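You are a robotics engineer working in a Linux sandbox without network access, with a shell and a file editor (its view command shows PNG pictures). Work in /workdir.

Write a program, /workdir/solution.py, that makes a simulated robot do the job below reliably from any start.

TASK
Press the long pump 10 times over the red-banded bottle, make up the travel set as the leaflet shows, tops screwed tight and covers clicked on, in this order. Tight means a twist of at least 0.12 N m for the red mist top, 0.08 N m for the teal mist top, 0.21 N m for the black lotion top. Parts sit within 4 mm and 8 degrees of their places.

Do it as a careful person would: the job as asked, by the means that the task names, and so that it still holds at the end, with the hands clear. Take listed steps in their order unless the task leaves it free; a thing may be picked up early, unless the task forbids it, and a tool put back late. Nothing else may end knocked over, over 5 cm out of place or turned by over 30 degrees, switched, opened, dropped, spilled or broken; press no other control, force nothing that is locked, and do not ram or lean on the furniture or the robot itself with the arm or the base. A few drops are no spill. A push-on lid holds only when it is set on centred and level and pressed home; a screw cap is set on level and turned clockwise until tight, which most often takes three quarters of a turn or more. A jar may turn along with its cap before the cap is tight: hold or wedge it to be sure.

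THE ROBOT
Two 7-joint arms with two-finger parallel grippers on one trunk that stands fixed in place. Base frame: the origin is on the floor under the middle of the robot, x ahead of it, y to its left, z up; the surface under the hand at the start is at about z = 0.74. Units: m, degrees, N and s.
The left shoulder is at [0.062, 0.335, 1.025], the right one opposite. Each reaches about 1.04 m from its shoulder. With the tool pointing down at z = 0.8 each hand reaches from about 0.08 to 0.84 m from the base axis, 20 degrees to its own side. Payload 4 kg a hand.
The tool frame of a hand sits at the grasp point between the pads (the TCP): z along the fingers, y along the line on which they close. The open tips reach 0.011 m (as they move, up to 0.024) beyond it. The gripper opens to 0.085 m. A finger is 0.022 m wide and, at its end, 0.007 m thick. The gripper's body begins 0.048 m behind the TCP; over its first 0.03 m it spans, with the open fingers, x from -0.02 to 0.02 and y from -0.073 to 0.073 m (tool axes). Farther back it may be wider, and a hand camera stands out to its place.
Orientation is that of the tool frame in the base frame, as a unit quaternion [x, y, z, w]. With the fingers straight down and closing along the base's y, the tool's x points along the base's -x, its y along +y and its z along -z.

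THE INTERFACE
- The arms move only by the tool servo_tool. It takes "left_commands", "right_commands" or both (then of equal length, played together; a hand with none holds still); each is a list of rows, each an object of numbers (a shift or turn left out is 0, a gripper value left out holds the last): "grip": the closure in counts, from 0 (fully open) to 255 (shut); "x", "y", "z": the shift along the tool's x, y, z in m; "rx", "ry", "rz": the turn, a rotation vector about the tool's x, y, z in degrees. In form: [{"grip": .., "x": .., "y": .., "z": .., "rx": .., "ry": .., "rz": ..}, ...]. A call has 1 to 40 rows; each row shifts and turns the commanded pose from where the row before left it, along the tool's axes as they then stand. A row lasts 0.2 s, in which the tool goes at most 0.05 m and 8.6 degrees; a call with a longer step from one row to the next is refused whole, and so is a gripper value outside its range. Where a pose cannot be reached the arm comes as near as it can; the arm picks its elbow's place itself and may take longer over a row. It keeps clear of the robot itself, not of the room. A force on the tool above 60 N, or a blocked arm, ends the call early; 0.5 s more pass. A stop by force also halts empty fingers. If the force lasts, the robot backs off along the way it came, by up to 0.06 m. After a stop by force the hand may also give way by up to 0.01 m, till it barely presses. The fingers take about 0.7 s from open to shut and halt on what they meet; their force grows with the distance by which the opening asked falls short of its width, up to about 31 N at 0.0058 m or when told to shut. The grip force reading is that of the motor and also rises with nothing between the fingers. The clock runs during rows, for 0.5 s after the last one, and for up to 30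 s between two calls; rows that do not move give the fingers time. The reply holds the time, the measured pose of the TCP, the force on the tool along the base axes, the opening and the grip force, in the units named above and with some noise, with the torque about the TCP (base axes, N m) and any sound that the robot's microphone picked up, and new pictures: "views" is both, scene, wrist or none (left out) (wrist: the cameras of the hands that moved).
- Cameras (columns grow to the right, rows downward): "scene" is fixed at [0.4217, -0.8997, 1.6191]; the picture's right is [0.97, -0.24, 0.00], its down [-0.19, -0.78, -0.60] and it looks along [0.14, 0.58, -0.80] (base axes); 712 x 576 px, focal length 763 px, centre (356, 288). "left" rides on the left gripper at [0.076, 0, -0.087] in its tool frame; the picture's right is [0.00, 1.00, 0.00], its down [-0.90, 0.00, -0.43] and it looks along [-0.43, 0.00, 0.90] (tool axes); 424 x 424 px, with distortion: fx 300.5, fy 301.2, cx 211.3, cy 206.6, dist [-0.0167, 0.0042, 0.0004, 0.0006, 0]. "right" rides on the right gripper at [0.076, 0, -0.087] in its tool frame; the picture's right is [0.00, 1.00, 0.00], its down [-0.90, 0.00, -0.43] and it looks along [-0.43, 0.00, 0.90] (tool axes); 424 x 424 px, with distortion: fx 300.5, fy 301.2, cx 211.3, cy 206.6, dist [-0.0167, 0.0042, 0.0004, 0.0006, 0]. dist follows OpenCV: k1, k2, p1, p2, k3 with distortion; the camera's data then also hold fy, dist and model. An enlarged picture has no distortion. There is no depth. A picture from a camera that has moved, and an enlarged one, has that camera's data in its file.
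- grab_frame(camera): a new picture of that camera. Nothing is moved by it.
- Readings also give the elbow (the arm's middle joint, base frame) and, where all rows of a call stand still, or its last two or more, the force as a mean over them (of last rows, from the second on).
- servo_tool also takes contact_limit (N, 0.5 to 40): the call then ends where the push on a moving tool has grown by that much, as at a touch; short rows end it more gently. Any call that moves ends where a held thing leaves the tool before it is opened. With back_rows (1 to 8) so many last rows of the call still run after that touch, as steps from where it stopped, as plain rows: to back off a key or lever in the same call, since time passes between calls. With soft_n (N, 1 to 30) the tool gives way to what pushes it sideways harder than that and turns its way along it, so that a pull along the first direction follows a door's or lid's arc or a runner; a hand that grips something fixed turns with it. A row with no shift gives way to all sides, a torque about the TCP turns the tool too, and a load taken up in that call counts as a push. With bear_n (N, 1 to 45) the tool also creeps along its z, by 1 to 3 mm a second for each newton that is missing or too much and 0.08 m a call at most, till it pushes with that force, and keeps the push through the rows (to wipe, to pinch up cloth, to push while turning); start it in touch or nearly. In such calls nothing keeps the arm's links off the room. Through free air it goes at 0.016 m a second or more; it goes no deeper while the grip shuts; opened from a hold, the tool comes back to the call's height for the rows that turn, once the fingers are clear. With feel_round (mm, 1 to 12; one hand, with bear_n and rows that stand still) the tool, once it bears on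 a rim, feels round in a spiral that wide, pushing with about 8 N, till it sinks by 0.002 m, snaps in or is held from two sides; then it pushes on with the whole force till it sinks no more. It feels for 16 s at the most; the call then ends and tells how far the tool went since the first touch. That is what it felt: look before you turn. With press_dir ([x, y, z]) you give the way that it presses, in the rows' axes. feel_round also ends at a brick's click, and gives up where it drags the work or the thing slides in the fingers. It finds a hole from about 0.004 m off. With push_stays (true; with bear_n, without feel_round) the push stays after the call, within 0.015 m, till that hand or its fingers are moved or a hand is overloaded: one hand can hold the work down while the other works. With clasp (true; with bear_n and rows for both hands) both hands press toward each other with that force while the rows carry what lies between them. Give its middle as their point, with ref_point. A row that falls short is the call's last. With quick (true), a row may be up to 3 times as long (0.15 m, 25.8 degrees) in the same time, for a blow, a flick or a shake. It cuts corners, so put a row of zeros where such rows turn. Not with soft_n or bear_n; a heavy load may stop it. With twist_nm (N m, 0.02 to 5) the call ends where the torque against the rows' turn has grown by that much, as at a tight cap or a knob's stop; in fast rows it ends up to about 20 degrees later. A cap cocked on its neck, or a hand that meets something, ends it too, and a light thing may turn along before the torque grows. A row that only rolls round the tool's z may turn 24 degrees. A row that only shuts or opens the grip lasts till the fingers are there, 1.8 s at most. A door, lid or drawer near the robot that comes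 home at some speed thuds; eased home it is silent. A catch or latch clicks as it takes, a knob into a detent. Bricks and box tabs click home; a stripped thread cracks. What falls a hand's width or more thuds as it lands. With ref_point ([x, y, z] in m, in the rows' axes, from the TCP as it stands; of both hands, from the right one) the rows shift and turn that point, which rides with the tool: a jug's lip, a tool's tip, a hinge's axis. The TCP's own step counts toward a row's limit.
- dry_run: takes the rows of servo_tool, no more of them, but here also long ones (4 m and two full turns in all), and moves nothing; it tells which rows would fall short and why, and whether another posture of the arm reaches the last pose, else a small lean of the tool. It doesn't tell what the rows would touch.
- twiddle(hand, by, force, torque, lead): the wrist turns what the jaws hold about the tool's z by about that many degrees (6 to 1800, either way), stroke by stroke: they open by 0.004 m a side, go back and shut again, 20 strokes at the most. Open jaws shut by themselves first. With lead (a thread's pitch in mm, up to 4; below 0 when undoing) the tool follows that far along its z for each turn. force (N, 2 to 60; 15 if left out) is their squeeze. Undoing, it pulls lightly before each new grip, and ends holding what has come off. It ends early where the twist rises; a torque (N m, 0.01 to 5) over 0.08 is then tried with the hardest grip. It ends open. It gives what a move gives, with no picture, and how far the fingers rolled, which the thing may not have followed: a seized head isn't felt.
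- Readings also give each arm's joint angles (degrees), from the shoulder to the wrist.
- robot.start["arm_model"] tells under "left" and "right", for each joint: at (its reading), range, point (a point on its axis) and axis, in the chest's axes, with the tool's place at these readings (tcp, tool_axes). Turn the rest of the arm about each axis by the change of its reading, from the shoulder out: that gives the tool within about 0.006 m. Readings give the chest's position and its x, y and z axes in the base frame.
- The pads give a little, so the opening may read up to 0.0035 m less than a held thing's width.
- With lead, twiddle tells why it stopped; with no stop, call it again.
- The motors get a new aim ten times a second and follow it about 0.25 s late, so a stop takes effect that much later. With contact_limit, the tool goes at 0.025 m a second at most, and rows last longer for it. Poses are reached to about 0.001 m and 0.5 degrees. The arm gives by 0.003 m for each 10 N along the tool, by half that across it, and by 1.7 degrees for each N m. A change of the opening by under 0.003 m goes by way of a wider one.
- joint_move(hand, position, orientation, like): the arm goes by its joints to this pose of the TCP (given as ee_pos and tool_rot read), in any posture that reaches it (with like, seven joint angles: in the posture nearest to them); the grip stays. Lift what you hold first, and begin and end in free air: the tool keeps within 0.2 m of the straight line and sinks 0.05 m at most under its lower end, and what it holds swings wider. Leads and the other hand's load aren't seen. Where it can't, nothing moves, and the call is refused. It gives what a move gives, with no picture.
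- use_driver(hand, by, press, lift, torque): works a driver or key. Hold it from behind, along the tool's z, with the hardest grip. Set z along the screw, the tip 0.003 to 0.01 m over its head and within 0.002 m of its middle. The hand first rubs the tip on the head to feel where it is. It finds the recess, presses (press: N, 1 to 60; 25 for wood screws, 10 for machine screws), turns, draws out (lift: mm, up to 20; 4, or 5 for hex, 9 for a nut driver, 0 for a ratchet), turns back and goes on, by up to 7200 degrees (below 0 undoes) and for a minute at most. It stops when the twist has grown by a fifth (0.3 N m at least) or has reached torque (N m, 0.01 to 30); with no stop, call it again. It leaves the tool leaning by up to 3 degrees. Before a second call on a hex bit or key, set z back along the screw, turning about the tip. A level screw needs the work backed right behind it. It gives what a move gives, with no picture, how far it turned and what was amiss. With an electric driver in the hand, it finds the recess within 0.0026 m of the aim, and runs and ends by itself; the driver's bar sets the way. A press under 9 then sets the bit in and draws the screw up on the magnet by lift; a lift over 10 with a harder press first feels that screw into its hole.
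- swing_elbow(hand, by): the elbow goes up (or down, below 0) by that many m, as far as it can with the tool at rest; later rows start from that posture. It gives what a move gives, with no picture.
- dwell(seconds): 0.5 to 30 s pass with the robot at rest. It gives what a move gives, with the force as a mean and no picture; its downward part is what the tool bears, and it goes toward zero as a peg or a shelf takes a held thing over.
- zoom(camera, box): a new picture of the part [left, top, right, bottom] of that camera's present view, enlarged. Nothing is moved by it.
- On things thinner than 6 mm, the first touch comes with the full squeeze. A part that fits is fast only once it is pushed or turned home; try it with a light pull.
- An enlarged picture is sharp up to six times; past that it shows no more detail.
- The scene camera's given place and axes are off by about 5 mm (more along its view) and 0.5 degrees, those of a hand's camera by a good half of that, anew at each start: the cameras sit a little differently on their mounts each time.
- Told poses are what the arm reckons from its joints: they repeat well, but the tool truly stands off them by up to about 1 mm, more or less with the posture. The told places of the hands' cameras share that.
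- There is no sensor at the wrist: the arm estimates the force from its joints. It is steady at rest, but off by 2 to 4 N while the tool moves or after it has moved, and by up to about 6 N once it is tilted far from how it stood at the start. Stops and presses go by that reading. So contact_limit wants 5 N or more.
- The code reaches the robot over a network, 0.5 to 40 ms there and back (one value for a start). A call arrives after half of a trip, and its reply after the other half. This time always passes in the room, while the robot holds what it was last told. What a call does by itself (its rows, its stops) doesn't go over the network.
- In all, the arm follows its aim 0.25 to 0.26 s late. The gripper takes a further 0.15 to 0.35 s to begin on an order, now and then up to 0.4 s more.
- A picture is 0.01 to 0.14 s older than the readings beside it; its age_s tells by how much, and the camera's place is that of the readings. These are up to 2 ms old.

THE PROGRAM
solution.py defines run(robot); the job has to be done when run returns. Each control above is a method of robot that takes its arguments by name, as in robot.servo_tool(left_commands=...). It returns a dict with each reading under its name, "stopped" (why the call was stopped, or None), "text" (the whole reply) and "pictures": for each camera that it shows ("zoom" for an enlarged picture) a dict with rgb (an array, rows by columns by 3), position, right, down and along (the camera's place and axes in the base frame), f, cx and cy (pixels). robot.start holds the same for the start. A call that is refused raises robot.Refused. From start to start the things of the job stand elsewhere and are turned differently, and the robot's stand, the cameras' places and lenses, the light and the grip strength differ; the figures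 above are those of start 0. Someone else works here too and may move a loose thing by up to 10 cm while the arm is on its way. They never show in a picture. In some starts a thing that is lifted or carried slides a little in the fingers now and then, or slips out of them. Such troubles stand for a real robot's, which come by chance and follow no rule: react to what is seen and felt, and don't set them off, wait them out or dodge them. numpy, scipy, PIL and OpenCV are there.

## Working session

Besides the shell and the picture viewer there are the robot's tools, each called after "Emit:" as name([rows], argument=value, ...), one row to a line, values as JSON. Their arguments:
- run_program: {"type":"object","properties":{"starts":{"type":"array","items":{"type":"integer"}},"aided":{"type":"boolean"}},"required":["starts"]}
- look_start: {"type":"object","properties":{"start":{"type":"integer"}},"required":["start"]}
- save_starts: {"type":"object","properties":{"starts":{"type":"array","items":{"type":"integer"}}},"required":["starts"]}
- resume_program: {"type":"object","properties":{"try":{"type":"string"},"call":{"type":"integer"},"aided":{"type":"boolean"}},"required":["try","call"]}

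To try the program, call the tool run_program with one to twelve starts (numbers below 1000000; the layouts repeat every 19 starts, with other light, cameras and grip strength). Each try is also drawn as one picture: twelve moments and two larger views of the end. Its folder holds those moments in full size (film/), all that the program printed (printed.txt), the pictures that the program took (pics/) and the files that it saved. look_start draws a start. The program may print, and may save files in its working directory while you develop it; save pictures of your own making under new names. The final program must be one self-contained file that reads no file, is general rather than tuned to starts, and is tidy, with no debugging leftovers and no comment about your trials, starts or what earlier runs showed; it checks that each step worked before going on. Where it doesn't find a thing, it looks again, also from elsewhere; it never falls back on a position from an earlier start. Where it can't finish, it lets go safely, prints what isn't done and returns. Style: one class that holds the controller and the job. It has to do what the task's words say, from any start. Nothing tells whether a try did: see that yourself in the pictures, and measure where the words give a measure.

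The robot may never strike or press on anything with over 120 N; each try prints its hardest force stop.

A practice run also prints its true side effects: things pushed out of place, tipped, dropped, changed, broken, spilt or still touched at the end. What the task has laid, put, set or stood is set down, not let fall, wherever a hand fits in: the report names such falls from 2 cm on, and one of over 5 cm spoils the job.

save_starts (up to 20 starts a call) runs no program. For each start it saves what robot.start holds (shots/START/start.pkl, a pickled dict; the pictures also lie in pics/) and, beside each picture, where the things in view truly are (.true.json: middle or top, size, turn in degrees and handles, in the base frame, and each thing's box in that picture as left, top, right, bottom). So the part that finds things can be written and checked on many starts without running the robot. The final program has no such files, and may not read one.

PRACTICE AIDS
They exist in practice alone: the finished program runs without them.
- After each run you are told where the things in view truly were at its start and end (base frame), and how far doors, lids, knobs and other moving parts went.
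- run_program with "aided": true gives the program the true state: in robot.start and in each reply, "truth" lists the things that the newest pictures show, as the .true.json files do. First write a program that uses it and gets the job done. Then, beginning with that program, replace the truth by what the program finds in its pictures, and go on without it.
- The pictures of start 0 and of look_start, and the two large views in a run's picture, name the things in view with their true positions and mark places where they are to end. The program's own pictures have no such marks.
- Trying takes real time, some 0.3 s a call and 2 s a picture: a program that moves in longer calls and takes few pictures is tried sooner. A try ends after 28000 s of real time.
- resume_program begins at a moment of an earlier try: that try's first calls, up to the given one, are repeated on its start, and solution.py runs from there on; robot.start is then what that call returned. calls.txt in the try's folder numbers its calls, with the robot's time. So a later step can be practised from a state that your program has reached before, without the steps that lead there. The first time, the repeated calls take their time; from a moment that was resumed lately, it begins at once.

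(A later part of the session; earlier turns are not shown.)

```bash
cd /workdir && cat src/b_move.py
```

```text
class TravelSet:
    """The controller and the job.  A step that cannot go on raises RuntimeError."""

    def __init__(self, robot):
        self.robot = robot
        self.now = dict(robot.start)
        self.shapes = outlines()
        self.mount, self.table = np.zeros(6), TABLE
        self.things = {}        # name: {'place': (x, y), 'base': height of its foot, 'yaw', and 'slope' if it lies}
        self.held = None        # the right hand's load: 'foot' in the tool's frame, the 'pitch' that has it upright
        self.dropped = set()    # the things that have slipped out of the fingers and are yet to be set right
        self.slots = {}         # where each top hangs in the rack
        self.placed = []        # the things that are in the set
        self.clasping = False   # whether the left hand's fingers are about a bottle
        self.way = None         # the heading from which the left hand reaches the caddy
        self.clutter = None     # distances to whatever else stands on the table
        self.table_edge = 0.3
        self.presses = 0
        self.heard = ''         # the sounds since this was last cleared

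    # ---------------------------------------------------------------- moving

    def frame(self, hand='right'):
        return np.array(self.now[hand + '_ee_pos'], float), Rotation.from_quat(self.now[hand + '_tool_rot'])

    def pose(self, hand='right'):
        """The hand's pose, with the yaw counted on as the last joint stands."""
        place, rotation = self.frame(hand)
        yaw = azimuth(rotation.apply([0, 1, 0])) - 90
        fingers = rotation.apply([0, 0, 1])
        roll = self.now[hand + '_joint angles'][6]
        near = azimuth(place - SHOULDER[hand]) + 180 + (roll if hand == 'right' else -roll)
        pitch = np.degrees(np.arctan2(fingers[:2] @ heading(yaw), -fingers[2]))
        return np.r_[place, near + wrap(yaw - near), pitch]

    def gap(self, hand='right'):
        return self.now[hand + '_finger_gap']

    def servo(self, hand, rows, **options):
        """Play rows; gives why they were stopped, or None."""
        for first in range(0, len(rows), 40):
            self.now.update(self.robot.servo_tool(**{hand + '_commands': rows[first:first + 40]}, **options))
            self.heard += self.now['text'].partition('heard:')[2].partition('\n')[0]
            if self.now['stopped']:
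                break
        if self.held:
            self.track_load()
        return self.now['stopped']

    def track_load(self):
        """Note where the held thing is now; it is an error if it has left the fingers."""
        name = self.held['name']
        if self.gap() < 0.45 * GRIPS[kind_of(name)][0]:
            self.held = None
            self.dropped.add(name)
            self.things[name]['base'] = self.ground(name)
            raise RuntimeError(f'the {name} slipped out of the fingers')
        place, rotation = self.frame()
        foot = place + rotation.apply(self.held['foot'])
        self.things[name] = {'place': foot[:2], 'base': foot[2], 'yaw': wrap(self.pose()[3] + self.held['turn'])}

    def ground(self, name):
        """The height at which a thing stands until it goes into the set."""
        return self.table + RACK_TOP * (kind_of(name) == 'top')

    def rows(self, hand, path, step, turn):
        """The rows that lead from where the hand is through the poses of a path."""
        poses = densify([self.pose(hand), *path], step, turn)
        rotations = Rotation.concatenate([self.frame(hand)[1], attitude(poses[1:])])
        shifts = rotations[:-1].inv().apply(np.diff(poses[:, :3], axis=0))
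        turns = (rotations[:-1].inv() * rotations[1:]).as_rotvec(degrees=True)
        return [dict(zip(('x', 'y', 'z', 'rx', 'ry', 'rz'), map(float, row))) for row in np.c_[shifts, turns]]

    def move(self, path, hand='right', step=0.04, gap=None, **options):
        """Go through poses in straight legs; gives why the hand was stopped, or None."""
        rows = self.rows(hand, path, step, 8.0)
        if gap is not None:
            rows[0]['grip'] = self.counts(gap)
        return self.servo(hand, rows, **options)

    def glide(self, path, hand='right', **options):
        """A move through free air, which nothing should stop."""
        stopped = self.move(path, hand, **options)
        if stopped or np.linalg.norm(self.frame(hand)[0] - path[-1][:3]) > 0.02:
            raise RuntimeError(f'the {hand} hand fell short: {stopped}')

    def settle(self, pose, hand='right', point=(0, 0, 0)):
        """Go to a nearby pose, and correct until a point of the tool is where that pose puts it."""
        aim = pose[:3] + attitude(pose).apply(point)
        self.glide([pose], hand, step=0.02)
        for _ in range(3):
            place, rotation = self.frame(hand)
            error = aim - place - rotation.apply(point)
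            if np.linalg.norm(error[:2]) < 0.0006 and abs(error[2]) < 0.0015:
                break
            self.nudge(0.5 * error, hand)

    def nudge(self, shift, hand='right', rows=1, **options):
        """Shift the commanded pose by a step in base axes."""
        step = self.frame(hand)[1].inv().apply(shift) / rows
        return self.servo(hand, [dict(zip('xyz', map(float, step)))] * rows, **options)

    @staticmethod
    def counts(gap):
        return int(np.interp(gap, [0, 0.0184, 0.0312, 0.0583, 0.085], [255, 200, 160, 80, 0]))

    def fingers(self, gap, hand='right'):
        self.servo(hand, [{'grip': self.counts(gap)}])

    def get_ready(self, hand):
        """Swing an arm into the posture from which it works."""
        pose = READY[hand]
        self.now.update(self.robot.joint_move(hand=hand, position=pose[:3].tolist(), like=POSTURE[hand],
                                              orientation=attitude(pose).as_quat().tolist()))

    def unwind(self):
        """Raise the right hand and swing its arm back into posture, if its elbow has gone over."""
        swivel, lean = self.now['right_joint angles'][:2]
        if (abs(swivel) > 110 or lean < -20) and (not self.held or self.held['name'] in self.dropped):
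            self.move([shifted(self.pose(), up=1.07 - self.pose()[2])])
            if self.pose()[2] > 1.0:
                with contextlib.suppress(self.robot.Refused):
                    self.get_ready('right')

    def in_reach(self, path, hand='right'):
        rows = self.rows(hand, path, 0.15, 40)
        try:
            return 'short' not in self.robot.dry_run(**{hand + '_commands': rows})['text']
        except self.robot.Refused:
            return False

    # ---------------------------------------------------------------- planning

    def distances(self, points, skip, hand):
        """How far points are from the table, the things on it and the other hand, up to 0.1 m."""
        nearest = np.minimum(points[:, 2] - self.table, 0.1)
        if self.clutter is not None:
            cells = (points - np.r_[MAP_ORIGIN, self.table]) / MAP_STEP
            nearest = np.minimum(nearest, ndimage.map_coordinates(self.clutter, cells.T, order=1, mode='nearest'))
        for name, thing in self.things.items():
            if name in skip or (self.held and name == self.held['name']):
                continue
            offset = points[:, :2] - thing['place']
            close = np.flatnonzero((offset ** 2).sum(1) < (0.45 if name == 'leaflet' else 0.2) ** 2)
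            along, side = (offset[close] @ heading(thing['yaw'] + turn) for turn in (0, 90))
            height = points[close, 2] - thing['base']
            for middle, long, wide, rounding, low, high in parts_of(name):
                level = np.hypot(np.maximum(np.abs(along - middle) - long, 0), np.maximum(np.abs(side) - wide, 0))
                upright = np.maximum(np.maximum(low - height, height - high), 0)
                nearest[close] = np.minimum(nearest[close], np.hypot(np.maximum(level - rounding, 0), upright))
        other = 'left' if hand == 'right' else 'right'
        if other not in skip:
            place, rotation = self.frame(other)
            balls = hand_balls(self.gap(other))
            close = np.flatnonzero(np.linalg.norm(points - place - rotation.apply([0, 0, -0.15]), axis=1) < 0.32)
            apart = cdist(points[close], place + rotation.apply(balls[:, :3])) - balls[:, 3]
            nearest[close] = np.minimum(nearest[close], apart.min(1))
        return nearest

    def room(self, poses, balls, skip=(), hand='right'):
        """The clearance of each ball at each pose."""
        poses = np.atleast_2d(poses)
        points = poses[:, None, :3] + balls[:, :3] @ attitude(poses).as_matrix().transpose(0, 2, 1)
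        return self.distances(points.reshape(-1, 3), skip, hand).reshape(len(poses), -1) - balls[:, 3]

    @staticmethod
    def strain(poses, hand='right'):
        """How near the arm is to its limits at each pose: 0 at ease, 1 at about the limit."""
        poses = np.atleast_2d(poses)
        fingers = attitude(poses).apply([0, 0, 1])
        wrist = poses[:, :3] - 0.3095 * fingers - SHOULDER[hand]
        span = np.linalg.norm(wrist, axis=1)
        limits = [(span - (0.67 if hand == 'right' else 0.61)) / 0.06, (0.32 - span) / 0.06, np.zeros(len(poses))]
        if hand == 'right':
            dip = np.arccos(np.clip((span ** 2 - 0.078) / (0.629 * span), -1, 1)) - np.arcsin(wrist[:, 2] / span)
            forearm = np.c_[heading(azimuth(wrist)) * np.cos(dip)[:, None], -np.sin(dip)]
            bend = np.degrees(np.arccos(np.clip((forearm * fingers).sum(1), -1, 1)))
            limits += [(np.abs(poses[:, 3] - azimuth(wrist) - 180) - 150) / 40, (bend - 100) / 17]
        return np.max(limits, 0)

    def hazard(self, poses, balls, skip=(), hand='right'):
        """A cost for each pose that grows as it nears things or the arm's limits; inf if it won't do."""
        room, strain = self.room(poses, balls, skip, hand), self.strain(poses, hand)
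        nearness = np.clip(1 - room / 0.03, 0, 1) / np.maximum(room, 1e-4) * (0.001 + 0.12 * balls[:, 3]).clip(0, 0.004)
        return np.where((room.min(1) > 0.001) & (strain < 1), nearness.sum(1) + 0.5 * strain ** 2, np.inf)

    def load_balls(self):
        """The held thing as points in the tool's frame."""
        if not self.held:
            return np.zeros((0, 4))
        skin = attitude([0, 0, 0, 0, self.held['pitch']]).inv().apply(skin_of(self.held['name'], self.held['turn']))
        return np.c_[skin + self.held['foot'], np.zeros(len(skin))]

    def come_clear(self):
        """Raise the right hand straight out of whatever it or its load is on or in."""
        balls = np.vstack([hand_balls(self.gap()), self.load_balls()])
        for _ in range(3):
            poses = np.array([shifted(self.pose(), up=up) for up in np.arange(0, 0.13, 0.005)])
            first = (self.room(poses, balls).min(1) > 0.003).argmax()
            if first:
                self.move([poses[first]], step=0.01)

    def route(self, goal, hand, gap):
        """A way to a pose that keeps clear of everything, rising or drawing back as needed, or None."""
        start = self.pose(hand)
        balls = hand_balls(self.gap(hand))
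        if gap is not None:
            balls = np.unique(np.vstack([balls, hand_balls(gap)]), axis=0)
        if hand == 'right':
            balls = np.vstack([balls, self.load_balls()])

        def toll(path):
            poses = densify(path, 0.012, 5)[1:]
            leaving = (np.abs(poses - start) < [0.007, 0.007, 0.007, 3, 3]).all(1)
            costs = np.where(leaving, 0, self.hazard(poses, balls, hand=hand))
            return np.linalg.norm(np.diff(path, axis=0)[:, :3], axis=1).sum() + 0.1 * costs.sum()

        def exits(pose):
            inward = SHOULDER[hand][:2] - pose[:2]
            inward *= 0.12 / np.linalg.norm(inward)
            rear = -0.09 * heading(pose[3]) * np.sign(pose[4] + 1)
            ways = [way for up in (0, 0.04, 0.08, 0.13, 0.19) for way in (
                [shifted(pose, up=up)], [shifted(pose, inward, up)],
                [shifted(pose, rear, min(up, 0.02)), shifted(pose, rear, up)])]
            return [(toll([pose, *way]), way) for way in ways]

        pairs = [(cost + more, out, back[::-1])
                 for (cost, out), (more, back) in itertools.product(exits(start), exits(goal))]
        bounds = [ends + np.linalg.norm(out[-1][:3] - back[0][:3]) for ends, out, back in pairs]
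        ways = []
        for index in np.argsort(bounds):
            if bounds[index] > (ways[2][0] if len(ways) > 2 else 99):
                break
            ends, out, back = pairs[index]
            ways = sorted(ways + [(ends + toll([out[-1], back[0]]), [*out, *back, goal])], key=lambda way: way[0])
        for cost, path in ways[:8]:
            path = [b for a, b in zip([start] + path, path) if np.abs(b - a).max() > 1e-6] or [goal]
            if np.isfinite(cost) and self.in_reach(path, hand):
                return path
        return None

    def travel(self, goals, hand='right', gap=None):
        """Go to the first of these poses to which there is a clear way; gives which it was."""
        if hand == 'right':
            self.unwind()
        for index, goal in enumerate(np.reshape(goals, (-1, 5))[:10]):
            path = self.route(goal, hand, gap)
            if path:
                self.glide(path, hand, step=0.025 if self.held else 0.04, gap=gap)
                return index
        raise RuntimeError(f'the {hand} hand has no clear way')
```

```bash
cd /workdir && cat src/c_see.py
```

```text
    # ---------------------------------------------------------------- seeing

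    def develop(self, picture, gap):
        """A picture of the right camera, undistorted, in colours relative to the table's."""
        lens = np.array([[picture['f'], 0, picture['cx']],
                         [0, picture.get('fy', picture['f']), picture['cy']], [0, 0, 1]])
        rgb = picture['rgb']
        if picture.get('dist') is not None:
            rgb = cv2.undistort(rgb, lens, np.array(picture['dist'], float))
        image = cv2.GaussianBlur(np.log(rgb.astype(np.float32) + 6), (0, 0), 0.6)
        image = image @ np.float32([[1, 0, 1 / 3], [-1, 1, 1 / 3], [0, -1, 1 / 3]])
        pixels = image[:230:3, ::3].reshape(-1, 3)
        warm = pixels[:, 0] + pixels[:, 1] > 0.35
        view = {'image': image - np.median(pixels[warm] if warm.any() else pixels, 0),
                'lens': lens, 'gap': gap,
                'told': (np.array(picture['position'], float),
                         np.array([picture['right'], picture['down'], picture['along']], float))}
        return self.mounted(view, self.mount)

    @staticmethod
    def mounted(view, mount):
        """The view with the camera shifted and turned on its mount."""
        place, axes = view['told']
        return dict(view, place=place + mount[:3] @ axes,
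                    axes=Rotation.from_rotvec(mount[3:6]).as_matrix() @ axes)

    def flatten(self, view, step):
        """The picture laid out on the table, and which of its cells the camera sees."""
        cells = grid(MAP_ORIGIN + MAP_SIZE / 2, MAP_SIZE / 2, step)
        pixels = project(view, np.dstack([cells, np.full(cells.shape[:2], self.table)]))
        return sample(view['image'], pixels), in_sight(view, pixels)

    def grain_matches(self, views):
        """Patches of wood grain found in two views each: (view, view, pixels, pixels)."""
        step, patch, play = 0.001, 24, 16
        reach = patch + play
        flats = []
        for view in views:
            image, seen = self.flatten(view, step)
            grey = np.ascontiguousarray(image[..., 2])
            flats.append((cv2.GaussianBlur(grey, (0, 0), 0.8) - cv2.GaussianBlur(grey, (0, 0), 6),
                          ndimage.minimum_filter(seen, 2 * reach + 1, mode='constant')))
        matches = []
        for (i, (one, seen)), (j, (other, also)) in itertools.combinations(enumerate(flats), 2):
            found = []
            for row, col in np.argwhere((seen & also)[::30, ::30]) * 30:
                fit = cv2.matchTemplate(other[row - reach:row + reach + 1, col - reach:col + reach + 1],
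                                        one[row - patch:row + patch + 1, col - patch:col + patch + 1],
                                        cv2.TM_CCOEFF_NORMED)
                a, b = np.unravel_index(fit.argmax(), fit.shape)
                if fit[a, b] < 0.7 or min(a, b) < 1 or max(a, b) > 2 * play - 1:
                    continue
                peak = fit[a - 1:a + 2, b - 1:b + 2]
                mixed = (peak[2, 2] + peak[0, 0] - peak[2, 0] - peak[0, 2]) / 4
                bend = -np.array([[peak[:, 1] @ [1, -2, 1], mixed], [mixed, peak[1] @ [1, -2, 1]]])
                if np.linalg.eigvalsh(bend)[0] > 0.003:
                    shift = np.linalg.solve(bend, [peak[2, 1] - peak[0, 1], peak[1, 2] - peak[1, 0]]) / 2
                    found.append([[row, col], [row + a - play + shift[0], col + b - play + shift[1]]])
            if found:
                points = np.dstack([MAP_ORIGIN + step * np.array(found), np.full((len(found), 2), self.table)])
                matches.append((i, j, project(views[i], points[:, 0]), project(views[j], points[:, 1])))
        return matches

    def calibrate(self, views):
        """Find how the camera sits on its mount, so that the table's grain agrees in all views."""
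        matches = self.grain_matches(views)
        count = sum(len(match[2]) for match in matches)
        if count < 100:
            return views
        spread = np.array([0.003, 0.003, 0.006, 0.006, 0.006, 0.006, 0.001])

        def misfit(guess):
            seated = [self.mounted(view, guess * spread) for view in views]
            height = TABLE + guess[6] * spread[6]
            gaps = np.vstack([(cast(seated[i], a, height) - cast(seated[j], b, height))[:, :2]
                              / (seated[i]['place'][2] - height) for i, j, a, b in matches]).ravel() / 0.0015
            return np.r_[np.sign(gaps) * np.sqrt(np.log1p(gaps ** 2) * 100 / count), guess]

        found = least_squares(misfit, np.zeros(7), max_nfev=60).x * spread
        self.mount, self.table = found[:6], TABLE + found[6]
        return [self.mounted(view, self.mount) for view in views]

    def likeness(self, view, shape, feet, axes, play, tinted):
        """How well an outline fits the picture at each foot and axis, from -1 to 1; 0 where out of sight.

        play is how far off, in metres, the place may be and still fit.  Unless tinted, the
        edges alone count, which places them more exactly.
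        """
        radius, height, angle, out, up = shape[:, :5].T[..., None]
        weights, lower, upper = np.split(shape[:, 6:].astype(np.float32), 3, 1)
        seen = in_sight(view, project(view, feet + height.mean() * axes))
        fit = np.zeros(len(feet))
        if not seen.any():
            return fit
        feet, axes = feet[seen, None], axes[seen, None]
        side = np.cross(axes, view['place'] - feet)
        far = np.linalg.norm(side, axis=2, keepdims=True)
        turn = angle / 90 * np.arccos(np.minimum(radius / far, 0.5))
        way = np.cos(turn) * np.cross(side / far, axes) + np.sin(turn) * (side / far)
        points, inward = feet + radius * way + height * axes, out * way + up * axes
        pixels = project(view, points)
        across = project(view, points + 0.001 * inward) - pixels
        length = np.maximum(1.6, play * view['lens'][0, 0] / np.linalg.norm(points - view['place'], axis=2))
        across *= (length / (np.linalg.norm(across, axis=2) + 1e-6))[..., None]
        inner, outer, beyond = (sample(view['image'], pixels + k * across) for k in (1, -1, -2.2))
        edges = ((inner - outer) * weights).sum(2)
        if tinted:
            within, without = (np.clip(np.minimum(colour - lower, upper - colour).min(2) / 0.15 + slack, 0, 1)
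                               for colour, slack in ((inner, 1), (beyond, 0.3)))
            marks = np.tanh(edges) * within * (1 - shape[:, 5] * without)
            fit[seen] = marks.mean(1) - 0.5 * marks.std(1)
        else:
            fit[seen] = np.tanh(edges / 2).mean(1)
        return fit

    def agreement(self, views, shape, places, base, play, tinted=True, axes=(0, 0, 1)):
        """The likeness at each place in the views that show it best."""
        feet = np.c_[places.reshape(-1, 2), np.broadcast_to(base, places.size // 2)]
        axes = np.broadcast_to(axes, feet.shape)
        fits = np.sort([self.likeness(view, shape, feet, axes, play, tinted) for view in views], 0)
        return np.average(fits[-3:], 0, [1, 2, 2][-len(views):]).reshape(places.shape[:-1])

    def sharpen(self, views, shape, place, base):
        """Home in on an outline near a place; gives the place and how well the outline fits."""
        for play, tinted in ((0.002, True), (0.001, False), (0.0005, False), (0.00025, False)):
            places = grid(place, 2 * play, play / 2)
            fits = self.agreement(views, shape, places, base, play, tinted)
            weights = np.maximum(fits - fits.max() + 0.02, 0) ** 2
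            place = np.tensordot(weights, places, 2) / weights.sum()
        return place, float(self.agreement(views, shape, place[None], base, 0.0015)[0])

    def candidates(self, views, shape, base, centre, half):
        """The likeliest places of an outline in a region, as (place, fit), the best first."""
        places = grid(centre, half, 0.004 if np.max(half) > 0.02 else 0.002)
        fits = self.agreement(views, shape, places, base, 0.003 if np.max(half) > 0.02 else 0.0015)
        peaks = np.argwhere(fits == ndimage.maximum_filter(fits, 5))
        peaks = peaks[np.argsort(-fits[tuple(peaks.T)])[:6]]
        found = [self.sharpen(views, shape, places[tuple(peak)], base) for peak in peaks]
        return sorted(found, key=lambda option: -option[1])

    def find_lying(self, name, views, centre, half):
        """The likeliest pose of a thing on its side, as (x, y, z of its foot, azimuth, slope), and its fit."""
        def fits(poses, shape, play):
            return self.agreement(views, shape, poses[:, :2], poses[:, 2], play, axes=pointing(*poses[:, 3:].T))

        shape, leans, random = self.shapes['lying ' + name], kind_of(name) == 'top', np.random.default_rng(0)
        places, rest = grid(centre, half, 0.005).reshape(-1, 2), self.table + GRIPS[kind_of(name)][0] / 2
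        groups = [np.c_[places, np.tile([rest, yaw, 0], (len(places), 1))] for yaw in range(0, 360, 20)]
        marks = np.concatenate([fits(group, shape[shape[:, 1] >= 0][::2], 0.003) for group in groups])
        poses = np.vstack(groups)
        for scale in 0.8 ** np.arange(14):
            poses = np.repeat(poses[np.argsort(-marks)[:int(100 * scale) + 20]], 25, 0)
            poses += scale * random.normal(0, [0.002, 0.002, 0.002 * leans, 6, 6 * leans], poses.shape)
            marks = fits(poses, shape, 0.0012 + 0.0018 * scale)
        best = np.argsort(-marks)[:20]
        return np.median(poses[best], 0), marks[best].mean()

    def marks_of(self, slot):
        """The outlines that show at one of the caddy's holes, the highest first, as (shape, height of its foot)."""
        marks = [(self.shapes[name], self.table + SEATS[kind_of(name)])
                 for name in self.placed[::-1] if name.split()[0] == slot]
        if len(marks) == 1 and slot != 'jar':
            marks.insert(0, (self.shapes['neck'], marks[0][1]))
        return marks or [(self.shapes['big hole' if slot == 'jar' else 'hole'], self.table)]

    def find_caddy(self, views, centre, half):
        """The caddy's (x, y, yaw) from its holes and what stands in them, and how well they fit."""
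        step = 0.003
        places = grid(centre, np.add(half, 0.08), step)
        along = np.array(list(HOLES.values()))
        maps = [np.max([self.agreement(views, shape, places, base, step) for shape, base in self.marks_of(slot)], 0)
                for slot in HOLES]
        best = (-np.inf, None)
        for yaw in range(0, 360, 2):
            shifts = np.round(along[:, None] * heading(yaw) / step).astype(int)
            fits = sum(np.roll(fit, -shift, (0, 1)) for fit, shift in zip(maps, shifts))
            if fits.max() > best[0]:
                best = fits.max(), places[np.unravel_index(fits.argmax(), fits.shape)] + along[:, None] * heading(yaw)
        holes, fits = zip(*(max((self.sharpen(views, shape, hole, base) for shape, base in self.marks_of(slot)),
                                key=lambda option: option[1]) for hole, slot in zip(best[1], HOLES)))
        way, middle = np.polyfit(along, holes, 1, w=np.maximum(fits, 0.01) ** 2)
        return np.r_[middle, azimuth(way)], float(np.sort(fits)[1:].mean())

    def find_spout(self, views, place):
        """The azimuth of the long pump's spout, and how well it shows."""
        turns = np.arange(0, 360, 0.5)
        along = np.linspace(0.4, 0.92, 7)[:, None, None] * SPOUT_REACH
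        fits = 0
        for view in views:
            def band(side):
                places = place + along * heading(turns) + side * heading(turns + 90)
                return warmth(view, places, self.table + PUMP_TALL - 0.006)
            middle = np.mean([band(side) for side in np.linspace(-0.005, 0.005, 5)], 0)
            marks = np.tanh(((band(0.018) + band(-0.018)) / 2 - middle) / 2)
            fits = fits + (marks.mean(0) + marks.min(0)) / 2 / len(views)
        fits = ndimage.gaussian_filter1d(fits, 4, mode='wrap')
        return turns[fits.argmax()], fits.max()

    def find_lotion_spout(self, view):
        """The azimuth of the lotion top's spout in a view from straight above, and how well it shows."""
        top = self.things['black top']

        def edges(rim, outward, height):
            outer, inner = (warmth(view, rim + out * outward, top['base'] + height) for out in (0.001, -0.001))
            return np.tanh((outer - inner) / 2).mean(-1)

        def spout_edge(along, side, facing):
            along, side = np.broadcast_arrays(np.c_[along], np.c_[side])
            return edges(place + along * heading(turns) + side * heading(turns + 90), heading(turns + facing), 0.036)

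        ring, places = heading(np.arange(0, 360, 10)), grid(top['place'], 0.005, 0.00025).reshape(-1, 1, 2)
        place = places[edges(places + 0.0113 * ring, ring, 0.012).argmax()]
        turns = np.arange(0, 360, 0.5)[:, None]
        crossing = np.min([spout_edge(np.linspace(0.008, 0.010, 5), 0.0061 * way, 90 * way) for way in (-1, 1)], 0)
        beyond = np.mean([spout_edge(np.linspace(0.013, 0.019, 7), 0.0059 * way, 90 * way) for way in (-1, 1)]
                         + [spout_edge(0.021, np.linspace(-0.004, 0.004, 7), 0)], 0)
        fits = ndimage.gaussian_filter1d(crossing + beyond, 2, mode='wrap') / 2

        # The bottle's shoulder shows as a wood-coloured ring, which only the spout breaks.
        shoulder = place + np.c_[np.linspace(0.0115, 0.0145, 7)] * heading(turns)
        tint = warmth(view, shoulder, top['base'], (1, 1, 0)).max(1)
        both = fits + 2 * ndimage.uniform_filter1d(np.median(tint) - tint, 110, mode='wrap')
        near = np.abs(wrap(turns - turns[both.argmax()])[:, 0]) < 8
        return wrap(turns[np.where(near, fits, -1).argmax(), 0]), both.max()

    def look(self):
        """A picture from the right hand at rest."""
        self.servo('right', [{}], views='wrist')
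        return self.develop(self.now['pictures']['right'], self.gap())

    def steady(self, pitch):
        """The nearest pitch that doesn't tip the held thing far."""
        return np.clip(pitch, self.held['pitch'] - 20, self.held['pitch'] + 20) if self.held else pitch

    def outlook(self, name, angles):
        """Pictures of a thing from above, for each (turn from outward, pitch) that the arm gets to."""
        thing, views = self.things[name], []
        target = np.r_[thing['place'], self.table + (0.19 if name == 'pump' else 0.04)]
        outward = azimuth(target - SHOULDER['right'])
        for turn, pitch in angles:
            poses, costs = [], []
            for far, more, lean in itertools.product((0.24, 0.28, 0.33, 0.38), (0, -20, 20), (0, -10, 10)):
                pose = np.r_[target, outward + turn + more, self.steady(pitch + lean)]
                pose[:3] -= attitude(pose).apply(CAMERA + far * np.array([-0.3, 0, 0.954]))
                poses.append(pose)
                costs.append(abs(far - 0.27) + abs(more) / 200 + abs(lean) / 100 + 20 * max(0.93 - pose[2], 0))
            costs = costs + self.hazard(poses, np.vstack([hand_balls(0.085), self.load_balls()]))
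            try:
                self.travel(best_first(poses, costs)[:3], gap=None if self.held else 0.085)
            except RuntimeError:
                continue
            views.append(self.look())
        return views

    def spot(self, name, views, centre, half):
        """Look for a thing in a region of the views; notes its place and tells whether it shows."""
        if self.lies(name):
            return self.spot_lying(name, views, centre, half)
        kind = kind_of(name)
        base = self.things[name]['base'] if name in self.things else self.ground(name)
        yaw = self.things[name]['yaw'] if name in self.things else 0.0
        if kind == 'caddy':
            found, fit = self.find_caddy(views, centre, half)
            options = [(found[:2], fit)]
            yaw = found[2]
        else:
            others = [thing['place'] for other, thing in self.things.items()
                      if other != name and kind_of(other) in ('bottle', 'cover', 'jar', 'pump')
                      and abs(thing['base'] - base) < 0.003 and not (self.held and self.held['name'] == other)]
            shapes = [self.shapes[name]]
            if kind == 'bottle' and np.max(half) < 0.02:
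                shapes.append(self.shapes['neck'])
            options = [(place, fit) for shape in shapes
                       for place, fit in self.candidates(views, shape, base, centre, half)
                       if all(np.linalg.norm(place - other) > 0.018 for other in others)]
        place, fit = max(options, key=lambda option: option[1], default=(None, 0))
        if fit < SURE[kind]:
            return len(views) > 1 and name in self.things and self.spot_lying(name, views, centre, half)
        self.things[name] = {'place': place, 'base': base, 'yaw': yaw}
        if kind == 'caddy':
            self.note_set()
        if kind == 'top' and base < self.table + RACK_TOP + 0.002:
            self.note_rack(name)
        return True

    def spot_lying(self, name, views, centre, half):
        """The same for a thing that has fallen on its side."""
        if 'lying ' + name not in self.shapes:
            return False
        pose, fit = self.find_lying(name, views, centre, half)
        if fit > SURE['lying']:
            self.things[name] = {'place': pose[:2], 'base': pose[2], 'yaw': pose[3], 'slope': pose[4]}
            self.dropped.add(name)
        return fit > SURE['lying']

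    def spot_perched(self, name):
        """Look whether a thing that fell over its place in the set has landed there."""
        if name == 'caddy' or np.linalg.norm(self.things[name]['place'] - self.seat(name)['place']) > 0.02:
            return False
        views, seat = self.outlook(name, ((90, 10), (130, 0), (170, -10))), self.seat(name)
        seat['base'] += 0.004
        place, fit = self.candidates(views, self.shapes[name], seat['base'], seat['place'], 0.004)[0]
        if fit > SURE[kind_of(name)]:
            self.things[name] = dict(seat, place=place, yaw=self.things[name]['yaw'])
        return fit > SURE[kind_of(name)]

    def lies(self, name):
        return 'slope' in self.things.get(name, ())

    def hole(self, slot):
        caddy = self.things['caddy']
        return caddy['place'] + HOLES[slot] * heading(caddy['yaw'])

    def seat(self, name):
        """The place of a thing in the set, and the height of its foot there."""
        return {'place': self.hole(name.split()[0]), 'base': self.table + SEATS[kind_of(name)]}

    def note_set(self):
        """Place the things that are in the set by the caddy."""
        for name in self.placed:
            self.things[name].update(self.seat(name))

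    def note_rack(self, found):
        """Place the rack by the tops that stand in it, one of which has just been found; they face the robot."""
        names = [tint + ' top' for tint in COLOURS]
        if 'rack' in self.things:
            shift = self.things[found]['place'] - self.slots[found]
            if np.linalg.norm(shift) > 0.008:
                self.slots = {name: place + shift for name, place in self.slots.items()}
                self.things['rack']['place'] = self.things['rack']['place'] + shift
                for name in set(names) - set(self.placed):
                    self.things[name]['place'] = self.slots[name]
        elif all(name in self.things for name in names):
            places = np.array([self.things[name]['place'] for name in names])
            across = np.linalg.svd(places - places.mean(0))[2][1]
            yaw = azimuth(across * np.sign(-across[0]))
            self.things['rack'] = {'place': places.mean(0), 'base': self.table, 'yaw': yaw}
            for name in names:
                self.things[name]['yaw'], self.slots[name] = yaw, self.things[name]['place']

    def search(self, name):
        """Look for a thing from several sides: around its last place, then all over the table.

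        Gives the views that were taken.
        """
        views = self.outlook(name, ((40, 20), (90, 10), (160, -10)))
        if views and self.spot(name, views, self.things[name]['place'], 0.14):
            return views
        for pose in SURVEY:
            self.travel([(*pose[:2], pose[2] + up, pose[3], self.steady(pose[4])) for up in (0, 0.05)])
            views.append(self.look())
        if not self.spot(name, views, WORK_MIDDLE, WORK_HALF):
            raise RuntimeError(f'the {name} is not to be found')
        return views

    def confirm(self, name, views, within=0.008):
        """Make sure of a thing's place, from elsewhere if the views don't show it; it is an error if it has moved."""
        last = self.things[name]
        if not (views and self.spot(name, views, last['place'], 0.008)):
            self.search(name)
        found = self.things[name]
        if (np.linalg.norm(found['place'] - last['place']) > within or abs(wrap(found['yaw'] - last['yaw'])) > 4
                or found.keys() != last.keys()):
            raise RuntimeError(f'the {name} has been moved')

    def map_table(self, views):
        """Find the table's near edge, the leaflet, and whatever else stands about."""
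        cells = grid(MAP_ORIGIN + MAP_SIZE / 2, MAP_SIZE / 2, MAP_STEP)
        wood = seen = 0
        for view in views:
            image, inside = self.flatten(view, MAP_STEP)
            wood = wood + (inside & (np.abs(image[..., 0] - 0.01) < 0.12) & (np.abs(image[..., 1] - 0.06) < 0.29)
                           & (image[..., 2] > -0.9))
            seen = seen + inside
        share = wood / np.maximum(seen, 1)
        rise = np.convolve(share[:70, 40:200].mean(1), [1, 1, 1, -1, -1, -1], 'valid')
        self.table_edge = MAP_ORIGIN[0] + MAP_STEP * (rise.argmax() + 2.5)

        feet = grid((0.82, -0.42), (0.2, 0.22), MAP_STEP).reshape(-1, 2)
        best = (0.3, None)
        for yaw in range(-24, 25, 2):
            line = feet[:, None] + np.linspace(-0.2, 0.2, 21)[:, None] * heading(yaw + 90)
            sides = [(line + step * heading(yaw) - MAP_ORIGIN) / MAP_STEP for step in (-0.008, 0.008)]
            before, behind = (sample(np.float32(share), np.float32(side)[..., ::-1]) for side in sides)
            fits = (before - behind).mean(1)
            if fits.max() > best[0]:
                best = fits.max(), {'place': feet[fits.argmax()], 'base': self.table, 'yaw': yaw}
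        if best[1]:
            self.things['leaflet'] = best[1]

        footing = np.min([self.footing(name, cells) for name in self.things], 0)
        taken = (wood == 0) & (cells[..., 0] > self.table_edge + 0.015) & (footing > 0.012)
        taken = ndimage.binary_opening(taken, np.ones((3, 3)))
        depth = ndimage.distance_transform_edt(taken) * MAP_STEP
        height = np.where(taken, np.clip(0.03 + 4 * (depth - 0.02), 0.03, 0.11), -1)
        solid = np.arange(0, 0.24, MAP_STEP) <= height[..., None]
        self.clutter = np.float32(ndimage.distance_transform_edt(~solid) * MAP_STEP - MAP_STEP / 2)

    def footing(self, name, places):
        """How far places on the table are from a thing, seen from above."""
        thing = self.things[name]
        along, side = ((places - thing['place']) @ heading(thing['yaw'] + turn) for turn in (0, 90))
        return np.min([np.hypot(np.maximum(np.abs(along - middle) - long, 0), np.maximum(np.abs(side) - wide, 0))
                       - rounding for middle, long, wide, rounding, _, _ in parts_of(name)], 0)
```

```bash
cd /workdir && sed -n 1,330p src/d_job.py
```

```text
    # ---------------------------------------------------------------- handling

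    def grip_costs(self, name, poses, lift=0.03):
        """The hazard of getting the fingers to these grips and away again."""
        balls = hand_balls(open_gap(name))
        ways = [shifted(poses, back=back) for back in (0, 0.025, 0.05, 0.075)] + [shifted(poses, up=lift)]
        return sum(self.hazard(way, balls, [name]) for way in ways)

    def grips(self, name, goal, yaws):
        """The poses to grip a thing in, the best first, given its goal and the hand's yaws there."""
        thing = self.things[name]
        turns = YAWS
        if name in ('caddy', 'black top'):
            turns = thing['yaw'] + (180 if name == 'caddy' else 360) * np.arange(-3, 4)
        poses, costs = [], []
        for pitch in PITCHES:
            here = gripping(name, thing['place'], thing['base'], turns, pitch)
            there = gripping(name, goal['place'], goal['base'], yaws, pitch)
            change = yaws - turns[:, None]
            onward = self.grip_costs(name, there, goal['lift']) + np.abs(change) * (1 + abs(pitch) / 10) / 600
            midway = gripping(name, (thing['place'] + goal['place']) / 2, self.table + 0.15, YAWS, pitch)
            strained = partial(np.interp, xp=YAWS, fp=np.cumsum(self.strain(midway) > 0.8))
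            onward += 3 * np.abs(strained(yaws) - strained(turns)[:, None])
            if name == 'caddy':
                onward[np.abs(wrap(change - goal['yaw'] + thing['yaw'])) > 20] = np.inf
            poses.append(here)
            costs.append(self.grip_costs(name, here, LIFTS[kind_of(name)]) + onward.min(1) + abs(pitch) / 30)
        return best_first(np.vstack(poses), np.concatenate(costs))

    def fetch(self, name, goal, yaws=YAWS):
        """Pick a thing up, with a grip that also suits the place where it is to go."""
        if name in self.dropped:
            self.retrieve(name)
        if self.held:
            return
        poses = self.grips(name, goal, yaws)
        if not len(poses) and not goal.get('aside'):
            self.fetch(name, self.open_ground(name))
            self.put_aside()
            poses = self.grips(name, goal, yaws)
        yaw, pitch = poses[self.travel(shifted(poses, back=0.075), gap=open_gap(name)), 3:]
        self.confirm(name, [self.look()])
        thing = self.things[name]
        pose = gripping(name, thing['place'], thing['base'], yaw, pitch)
        self.travel(shifted(pose, back=0.06), gap=open_gap(name))
        self.take(name, pose)
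        if name != 'caddy':
            self.held['seen'] = self.load_offset(self.look())
        self.glide([shifted(pose, up=LIFTS[kind_of(name)])], step=0.015)

    def retrieve(self, name):
        """Find a thing that has slipped out of the fingers, and stand it up if it lies on its side."""
        for _ in range(3):
            if self.held:
                self.put_aside()
            if not self.spot_perched(name):
                self.search(name)
            if not self.lies(name):
                if name == 'black top':
                    self.see_lotion_spout()
                self.dropped.remove(name)
                return
            self.gather(name)
        raise RuntimeError(f'the {name} could not be stood up')

    def gather(self, name):
        """Pick up a thing that lies on its side, if possible leaning over its head so that it can be stood up."""
        views = self.outlook(name, ((40, 25), (110, 10), (190, -25)))
        if not (views and self.spot(name, views, self.things[name]['place'], 0.01)):
            raise RuntimeError(f'the {name} does not show from nearby')
        if kind_of(name) == 'cover':
            self.tell_ends(name)
        thing, goal = self.things[name], self.open_ground(name)
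        width, _, _, floor = GRIPS[kind_of(name)]
        middle = np.r_[thing['place'], thing['base']] + WAIST[kind_of(name)] * pointing(thing['yaw'], thing['slope'])
        base = max(middle[2] - width / 2, self.table) + 0.003 - floor
        poses, costs = [], []
        for yaw, pitch in itertools.product(wrap(thing['yaw']) + 180 * np.arange(-1, 4), range(-55, 45, 5)):
            upright = pitch + righting(thing, yaw)
            there = gripping(name, goal['place'], goal['base'], YAWS, upright)
            onward = np.min(self.grip_costs(name, there, goal['lift']) + np.abs(YAWS - yaw) / 300) + abs(upright) / 60
            poses.append(gripping(name, middle, base, yaw, pitch))
            costs.append(min(onward if abs(upright) < 91 else np.inf, 60 + abs(pitch) / 60))
        poses = best_first(poses, costs + self.grip_costs(name, np.array(poses)))
        pose = poses[self.travel(shifted(poses, back=0.05), gap=open_gap(name))]
        self.take(name, pose)
        self.glide([shifted(pose, up=0.03)], step=0.01)

    def take(self, name, pose):
        """Go in to a grip from just behind it, and shut the fingers on the thing."""
        thing, width, start = self.things[name], GRIPS[kind_of(name)][0], self.pose()
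        if self.move([pose], step=0.005, contact_limit=7):
            self.glide([start])
            raise RuntimeError(f'the fingers met something on their way to the {name}')
        self.settle(pose)
        self.fingers(0)
        if not width - 0.005 < self.gap() < width + 0.003:
            self.fingers(open_gap(name))
            self.glide([start])
            raise RuntimeError(f'the fingers missed the {name}')
        place, rotation = self.frame()
        foot = rotation.inv().apply(np.r_[thing['place'], thing['base']] - place) * [1, 0, 1]
        self.held = {'name': name, 'foot': foot, 'turn': thing['yaw'] - pose[3], 'seen': np.zeros(3),
                     'pitch': pose[4] + righting(thing, pose[3]), 'grip': pose}

    def carrying(self, place, base, yaw):
        """The poses that have the held thing upright with its foot at a place."""
        poses = np.stack(np.broadcast_arrays(*place, base, yaw, self.held['pitch']), -1)
        poses[..., :3] -= attitude(poses).apply(self.held['foot'])
        return poses

    def load_offset(self, view):
        """How far from its reckoned place the held thing's outline shows, in the tool's frame."""
        name = self.held['name']
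        thing = self.things[name]
        place, fit = self.sharpen([view], self.shapes[name], thing['place'], thing['base'])
        return self.frame()[1].inv().apply(np.r_[place - thing['place'], 0]) * (fit > SURE['mark'])

    def inspect_load(self, view):
        """See how far the held thing has slid down in the fingers since they shut on it."""
        name, rotation = self.held['name'], self.frame()[1]
        thing, slides = self.things[name], np.arange(-0.002, 0.026, 0.0005)
        places = grid(thing['place'] + rotation.apply(self.held['seen'])[:2], 0.0003, 0.0003)
        fits = np.array([[self.agreement([view], self.shapes[name], places, thing['base'] - slide, play, tinted).max()
                          for play, tinted in ((0.0015, True), (0.0005, False))] for slide in slides])
        best = fits.sum(1).argmax()
        if fits[best, 0] > SURE['mark'] and slides[best] > 0.0027:
            self.held['foot'] = self.held['foot'] + rotation.inv().apply([0, 0, -slides[best]])
            self.track_load()

    def lower(self, place, base, force=6):
        """Lower the held thing until it is borne; gives how far its foot then is over the base."""
        self.move([self.carrying(place, base - 0.005, self.pose()[3])], step=0.004, contact_limit=force)
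        return self.things[self.held['name']]['base'] - base

    def release(self, back=0.07):
        name, self.held = self.held['name'], None
        self.note_set()
        self.fingers(open_gap(name))
        self.glide([shifted(self.pose(), back=back)], step=0.02)

    def goal_yaws(self, goal, yaws):
        """The hand's yaws at which the held thing can go to its goal, the best first."""
        name = self.held['name']
        costs = self.grip_costs(name, self.carrying(goal['place'], goal['base'], yaws), goal['lift'])
        return best_first(yaws, costs + np.abs(yaws - self.pose()[3]) / 600)

    def set_down(self, goal, yaws=YAWS):
        """Stand the held thing on the table."""
        name = self.held['name']
        poses = self.carrying(goal['place'], goal['base'] + goal['lift'], self.goal_yaws(goal, yaws))
        self.settle(poses[self.travel(poses)], point=self.held['foot'])
        if not -0.004 < self.lower(goal['place'], goal['base']) < 0.022:
            self.glide([shifted(self.pose(), up=0.015)])
            raise RuntimeError(f'the {name} did not come down on the table')
        self.things[name]['base'] = goal['base']
        self.release()

    def open_ground(self, name):
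        """A goal at which a thing can wait: a top's slot in the rack, else a roomy spot on the table."""
        if kind_of(name) == 'top':
            return {'place': self.slots[name], 'base': self.ground(name) + 0.007, 'lift': LIFTS['top'], 'aside': True}
        thing = self.things[name]
        places = grid(WORK_MIDDLE - [0.06, 0], (0.2, 0.3), 0.02).reshape(-1, 2)
        skin = places[:, None] + np.unique(skin_of(name, thing['yaw'])[:, :2], axis=0)
        points = np.dstack([skin, np.full(skin.shape[:2], self.table + 0.06)]).reshape(-1, 3)
        room = np.min([self.footing(other, skin) for other in self.things if other != name], (0, 2))
        room = np.minimum(room, self.distances(points, self.things, 'right').reshape(len(places), -1).min(1))
        room = np.minimum(room, skin[..., 0].min(1) - self.table_edge)
        place = places[np.argmax(room - 0.05 * np.linalg.norm(places - thing['place'], axis=1))]
        return {'place': place, 'base': self.table, 'yaw': thing['yaw'], 'lift': 0.015, 'aside': True}

    def lay_down(self):
        """Lay the held thing on its side again, where there is room for a better grip."""
        height, _, pitch = self.held['grip'][2:]
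        places = grid((self.table_edge + 0.3, WORK_MIDDLE[1]), (0.2, 0.28), 0.04).reshape(-1, 2)
        poses = np.array([[*place, height + 0.015, yaw, pitch] for place in places for yaw in YAWS[::2]])
        later = gripping('top', poses, self.table + 0.002, (poses[:, 3] + self.held['turn']) % 360, -50)
        costs = self.hazard(poses, np.vstack([hand_balls(0.04), self.load_balls()])) + self.grip_costs('top', later)
        self.travel(best_first(poses, costs))
        self.move([shifted(self.pose(), up=-0.015)], step=0.004, contact_limit=6)
        self.release()

    def put_aside(self):
        """Put the held thing where it can wait."""
        name = self.held['name']
        goal = self.open_ground(name)
        yaws = self.goal_yaws(goal, YAWS)
        if name in self.dropped and (abs(self.held['pitch']) > 91 or not len(yaws)):
            self.lay_down()
        elif kind_of(name) == 'top':
            self.travel(self.carrying(goal['place'], goal['base'] + goal['lift'], yaws))
            self.insert(goal, self.ground(name) + TUBE_LONG)
            self.things[name].update(place=goal['place'], base=self.ground(name))
            self.release()
        else:
            self.set_down(goal, wrap(self.pose()[3]) + 360 * np.arange(2) if name == 'caddy' else YAWS)

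    def sight(self, slot, goal, yaws=YAWS):
        """Bring the held thing over one of the caddy's holes, see both in one picture, and correct the goal."""
        shape, base = self.marks_of(slot)[0]
        mark = np.r_[goal['place'], base + shape[:, 1].mean()]
        load, poses, costs = self.load_balls(), [], []
        for rank, yaw in enumerate(self.goal_yaws(goal, yaws)[:3]):
            for ahead, aside in itertools.product((0.015, 0, -0.03, -0.06), (0, -0.025, 0.025, -0.045, 0.045)):
                place = goal['place'] + ahead * heading(yaw) + aside * heading(yaw + 90)
                poses.append(self.carrying(place, goal['base'] + goal['lift'], yaw))
                ray = attitude(poses[-1]).inv().apply(mark - poses[-1][:3]) - CAMERA
                ray /= np.linalg.norm(ray)
                clear = np.linalg.norm(np.cross(load[:, :3] - CAMERA, ray), axis=1).min()
                costs.append(10 * rank + (np.arccos(ray @ CAMERA_AXIS) / 0.35) ** 4
                             + 3 * max(1 - clear / 0.014, 0) + 20 * np.hypot(ahead, aside))
        self.travel(best_first(poses, costs + self.hazard(poses, np.vstack([hand_balls(self.gap()), load]))))
        view = self.look()
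        self.inspect_load(view)
        place, fit = self.candidates([view], shape, base, goal['place'], 0.01)[0]
        if fit < SURE['mark']:
            self.confirm('caddy', [], 0.002)
            self.travel(self.carrying(goal['place'], goal['base'] + goal['lift'], self.goal_yaws(goal, yaws)))
        else:
            self.things['caddy']['place'] = self.things['caddy']['place'] + place - goal['place']
            self.note_set()
        goal['place'] = self.hole(slot)

    def line_up(self, goal, height):
        """Bring the held thing down over its goal until its foot is at a height."""
        name, yaw = self.held['name'], self.pose()[3]
        above = max(self.things[name]['base'], goal['base'] + goal['lift'])
        self.glide([self.carrying(goal['place'], above, yaw)], step=0.02)
        pose = self.carrying(goal['place'], height, yaw)
        if self.move([pose], step=0.005, contact_limit=7):
            raise RuntimeError(f'the {name} met something on its way down')
        self.settle(pose, point=self.held['foot'])

    def feel_in(self, place, twist):
        """Press the held thing lightly on a rim and twist it to and fro, in a spiral, until it drops in."""
        name, yaw = self.held['name'], self.pose()[3]
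        rim = self.things[name]['base']
        radii = np.sqrt(np.r_[1:31, 1:71]) * 0.00033
        spiral = place + radii[:, None] * heading(360 * radii / 0.0007 + np.repeat([0, 180], [30, 70]))
        self.nudge([0, 0, -0.0025])
        for places in np.split(spiral, 10):
            height = self.things[name]['base']
            if height < rim - 0.0015:
                return
            self.move(list(self.carrying(places.T, height, yaw - twist * (1 - np.abs(np.linspace(-0.8, 1, 10))))))

    def insert(self, goal, rim, twist=5):
        """Lower the held thing past a rim to its goal, feeling for the way in where it catches."""
        name, base = self.held['name'], goal['base']
        self.line_up(goal, rim + 0.005)
        if self.lower(goal['place'], base) > (rim - base) / 2:
            self.feel_in(goal['place'], twist)
            if self.lower(self.things[name]['place'], base, 8) > (rim - base) / 2:
                raise RuntimeError(f'the {name} did not go in')

    # ---------------------------------------------------------------- the job

    def survey(self):
        """Look over the whole table and find every thing."""
        self.glide([np.r_[LEFT_PARK, max(self.pose('left')[3], 90), 0]], 'left')
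        self.get_ready('right')
        views = []
        for pose in SURVEY:
            self.glide([pose])
            views.append(self.look())
        views = self.calibrate(views)
        for name in THINGS:
            self.spot(name, views, WORK_MIDDLE, WORK_HALF)
        if not set(THINGS) <= set(self.things):
            for pose in SURVEY[::-1]:
                self.glide([np.add(pose, [-0.03, 0.04, 0, 25, 0])])
                views.append(self.look())
            for name in THINGS:
                if name not in self.things and not self.spot(name, views, WORK_MIDDLE, WORK_HALF):
                    raise RuntimeError(f'the {name} is not to be found')
        self.map_table(views)

    def outlet(self):
        """Look at the pump from above; gives the place under its spout."""
        views = self.outlook('pump', ((165, -30), (195, -22)))
        self.confirm('pump', views)
        pump = self.things['pump']
        pump['yaw'], fit = self.find_spout(views, pump['place'])
        if fit < SURE['spout']:
            raise RuntimeError('the spout of the pump does not show')
        return pump['place'] + SPOUT_REACH * heading(pump['yaw'])

    def fill(self):
        """Stand the red bottle under the spout and press the pump."""
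        name = 'red bottle'
        goal = {'place': self.outlet(), 'base': self.table, 'lift': 0.015}
        if self.held or np.linalg.norm(self.things[name]['place'] - goal['place']) > 0.004:
            self.fetch(name, goal)
            self.set_down(goal)
            self.confirm(name, [self.look()])
            if np.linalg.norm(self.things[name]['place'] - self.outlet()) > 0.004:
                raise RuntimeError('the red bottle is not under the spout')
        self.press()

    def press(self):
        """Press the pump's head down to its stop with the shut fingers, and let it rise, ten times."""
        head = np.r_[self.things['pump']['place'], self.table + PUMP_TALL]
        poses = np.array([[*head, yaw, pitch] for yaw in YAWS for pitch in (-35, -25, -15, 15, 25, 35)])
        corners = np.c_[0.011 * np.sign(poses[:, 4]), np.zeros(len(poses)), np.full(len(poses), finger_tip(0))]
        poses[:, :3] -= attitude(poses).apply(corners)
        costs = sum(self.hazard(shifted(poses, up=up), hand_balls(0), ['pump']) for up in (0.03, -PUMP_STROKE))
        poses = best_first(poses, costs + np.abs(poses[:, 4]) / 60 + np.abs(poses[:, 3] - self.pose()[3]) / 300)
        pose = poses[self.travel(shifted(poses, up=0.03), gap=0)]
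        depth = 0.036
        while self.presses < PUMP_PRESSES:
            self.glide([shifted(pose, up=0.008)])
            self.nudge([0, 0, -0.008 - depth], rows=5)
            sunk = pose[2] - self.pose()[2]
            while self.presses == 0 or sunk < PUMP_STROKE - 0.002:
                self.nudge([0, 0, -0.004])
                depth, before, sunk = depth + 0.004, sunk, pose[2] - self.pose()[2]
                if sunk - before < 0.001 or depth > 0.06:
                    break
            self.nudge([0, 0, 0.008 + depth], rows=5)
            if not PUMP_STROKE - 0.004 < sunk < PUMP_STROKE + 0.006:
                self.glide([shifted(pose, up=0.03)])
                raise RuntimeError('the pump did not go down as it should')
            self.presses += 1
        self.glide([shifted(pose, up=0.03)])

    def holding(self, place, way):
        """The left hand's poses around a bottle in the caddy."""
        place = place - 0.013 * heading(way)
        return np.stack(np.broadcast_arrays(place[..., 0], place[..., 1], self.table + 0.057, way + 180.0, -80), -1)
```

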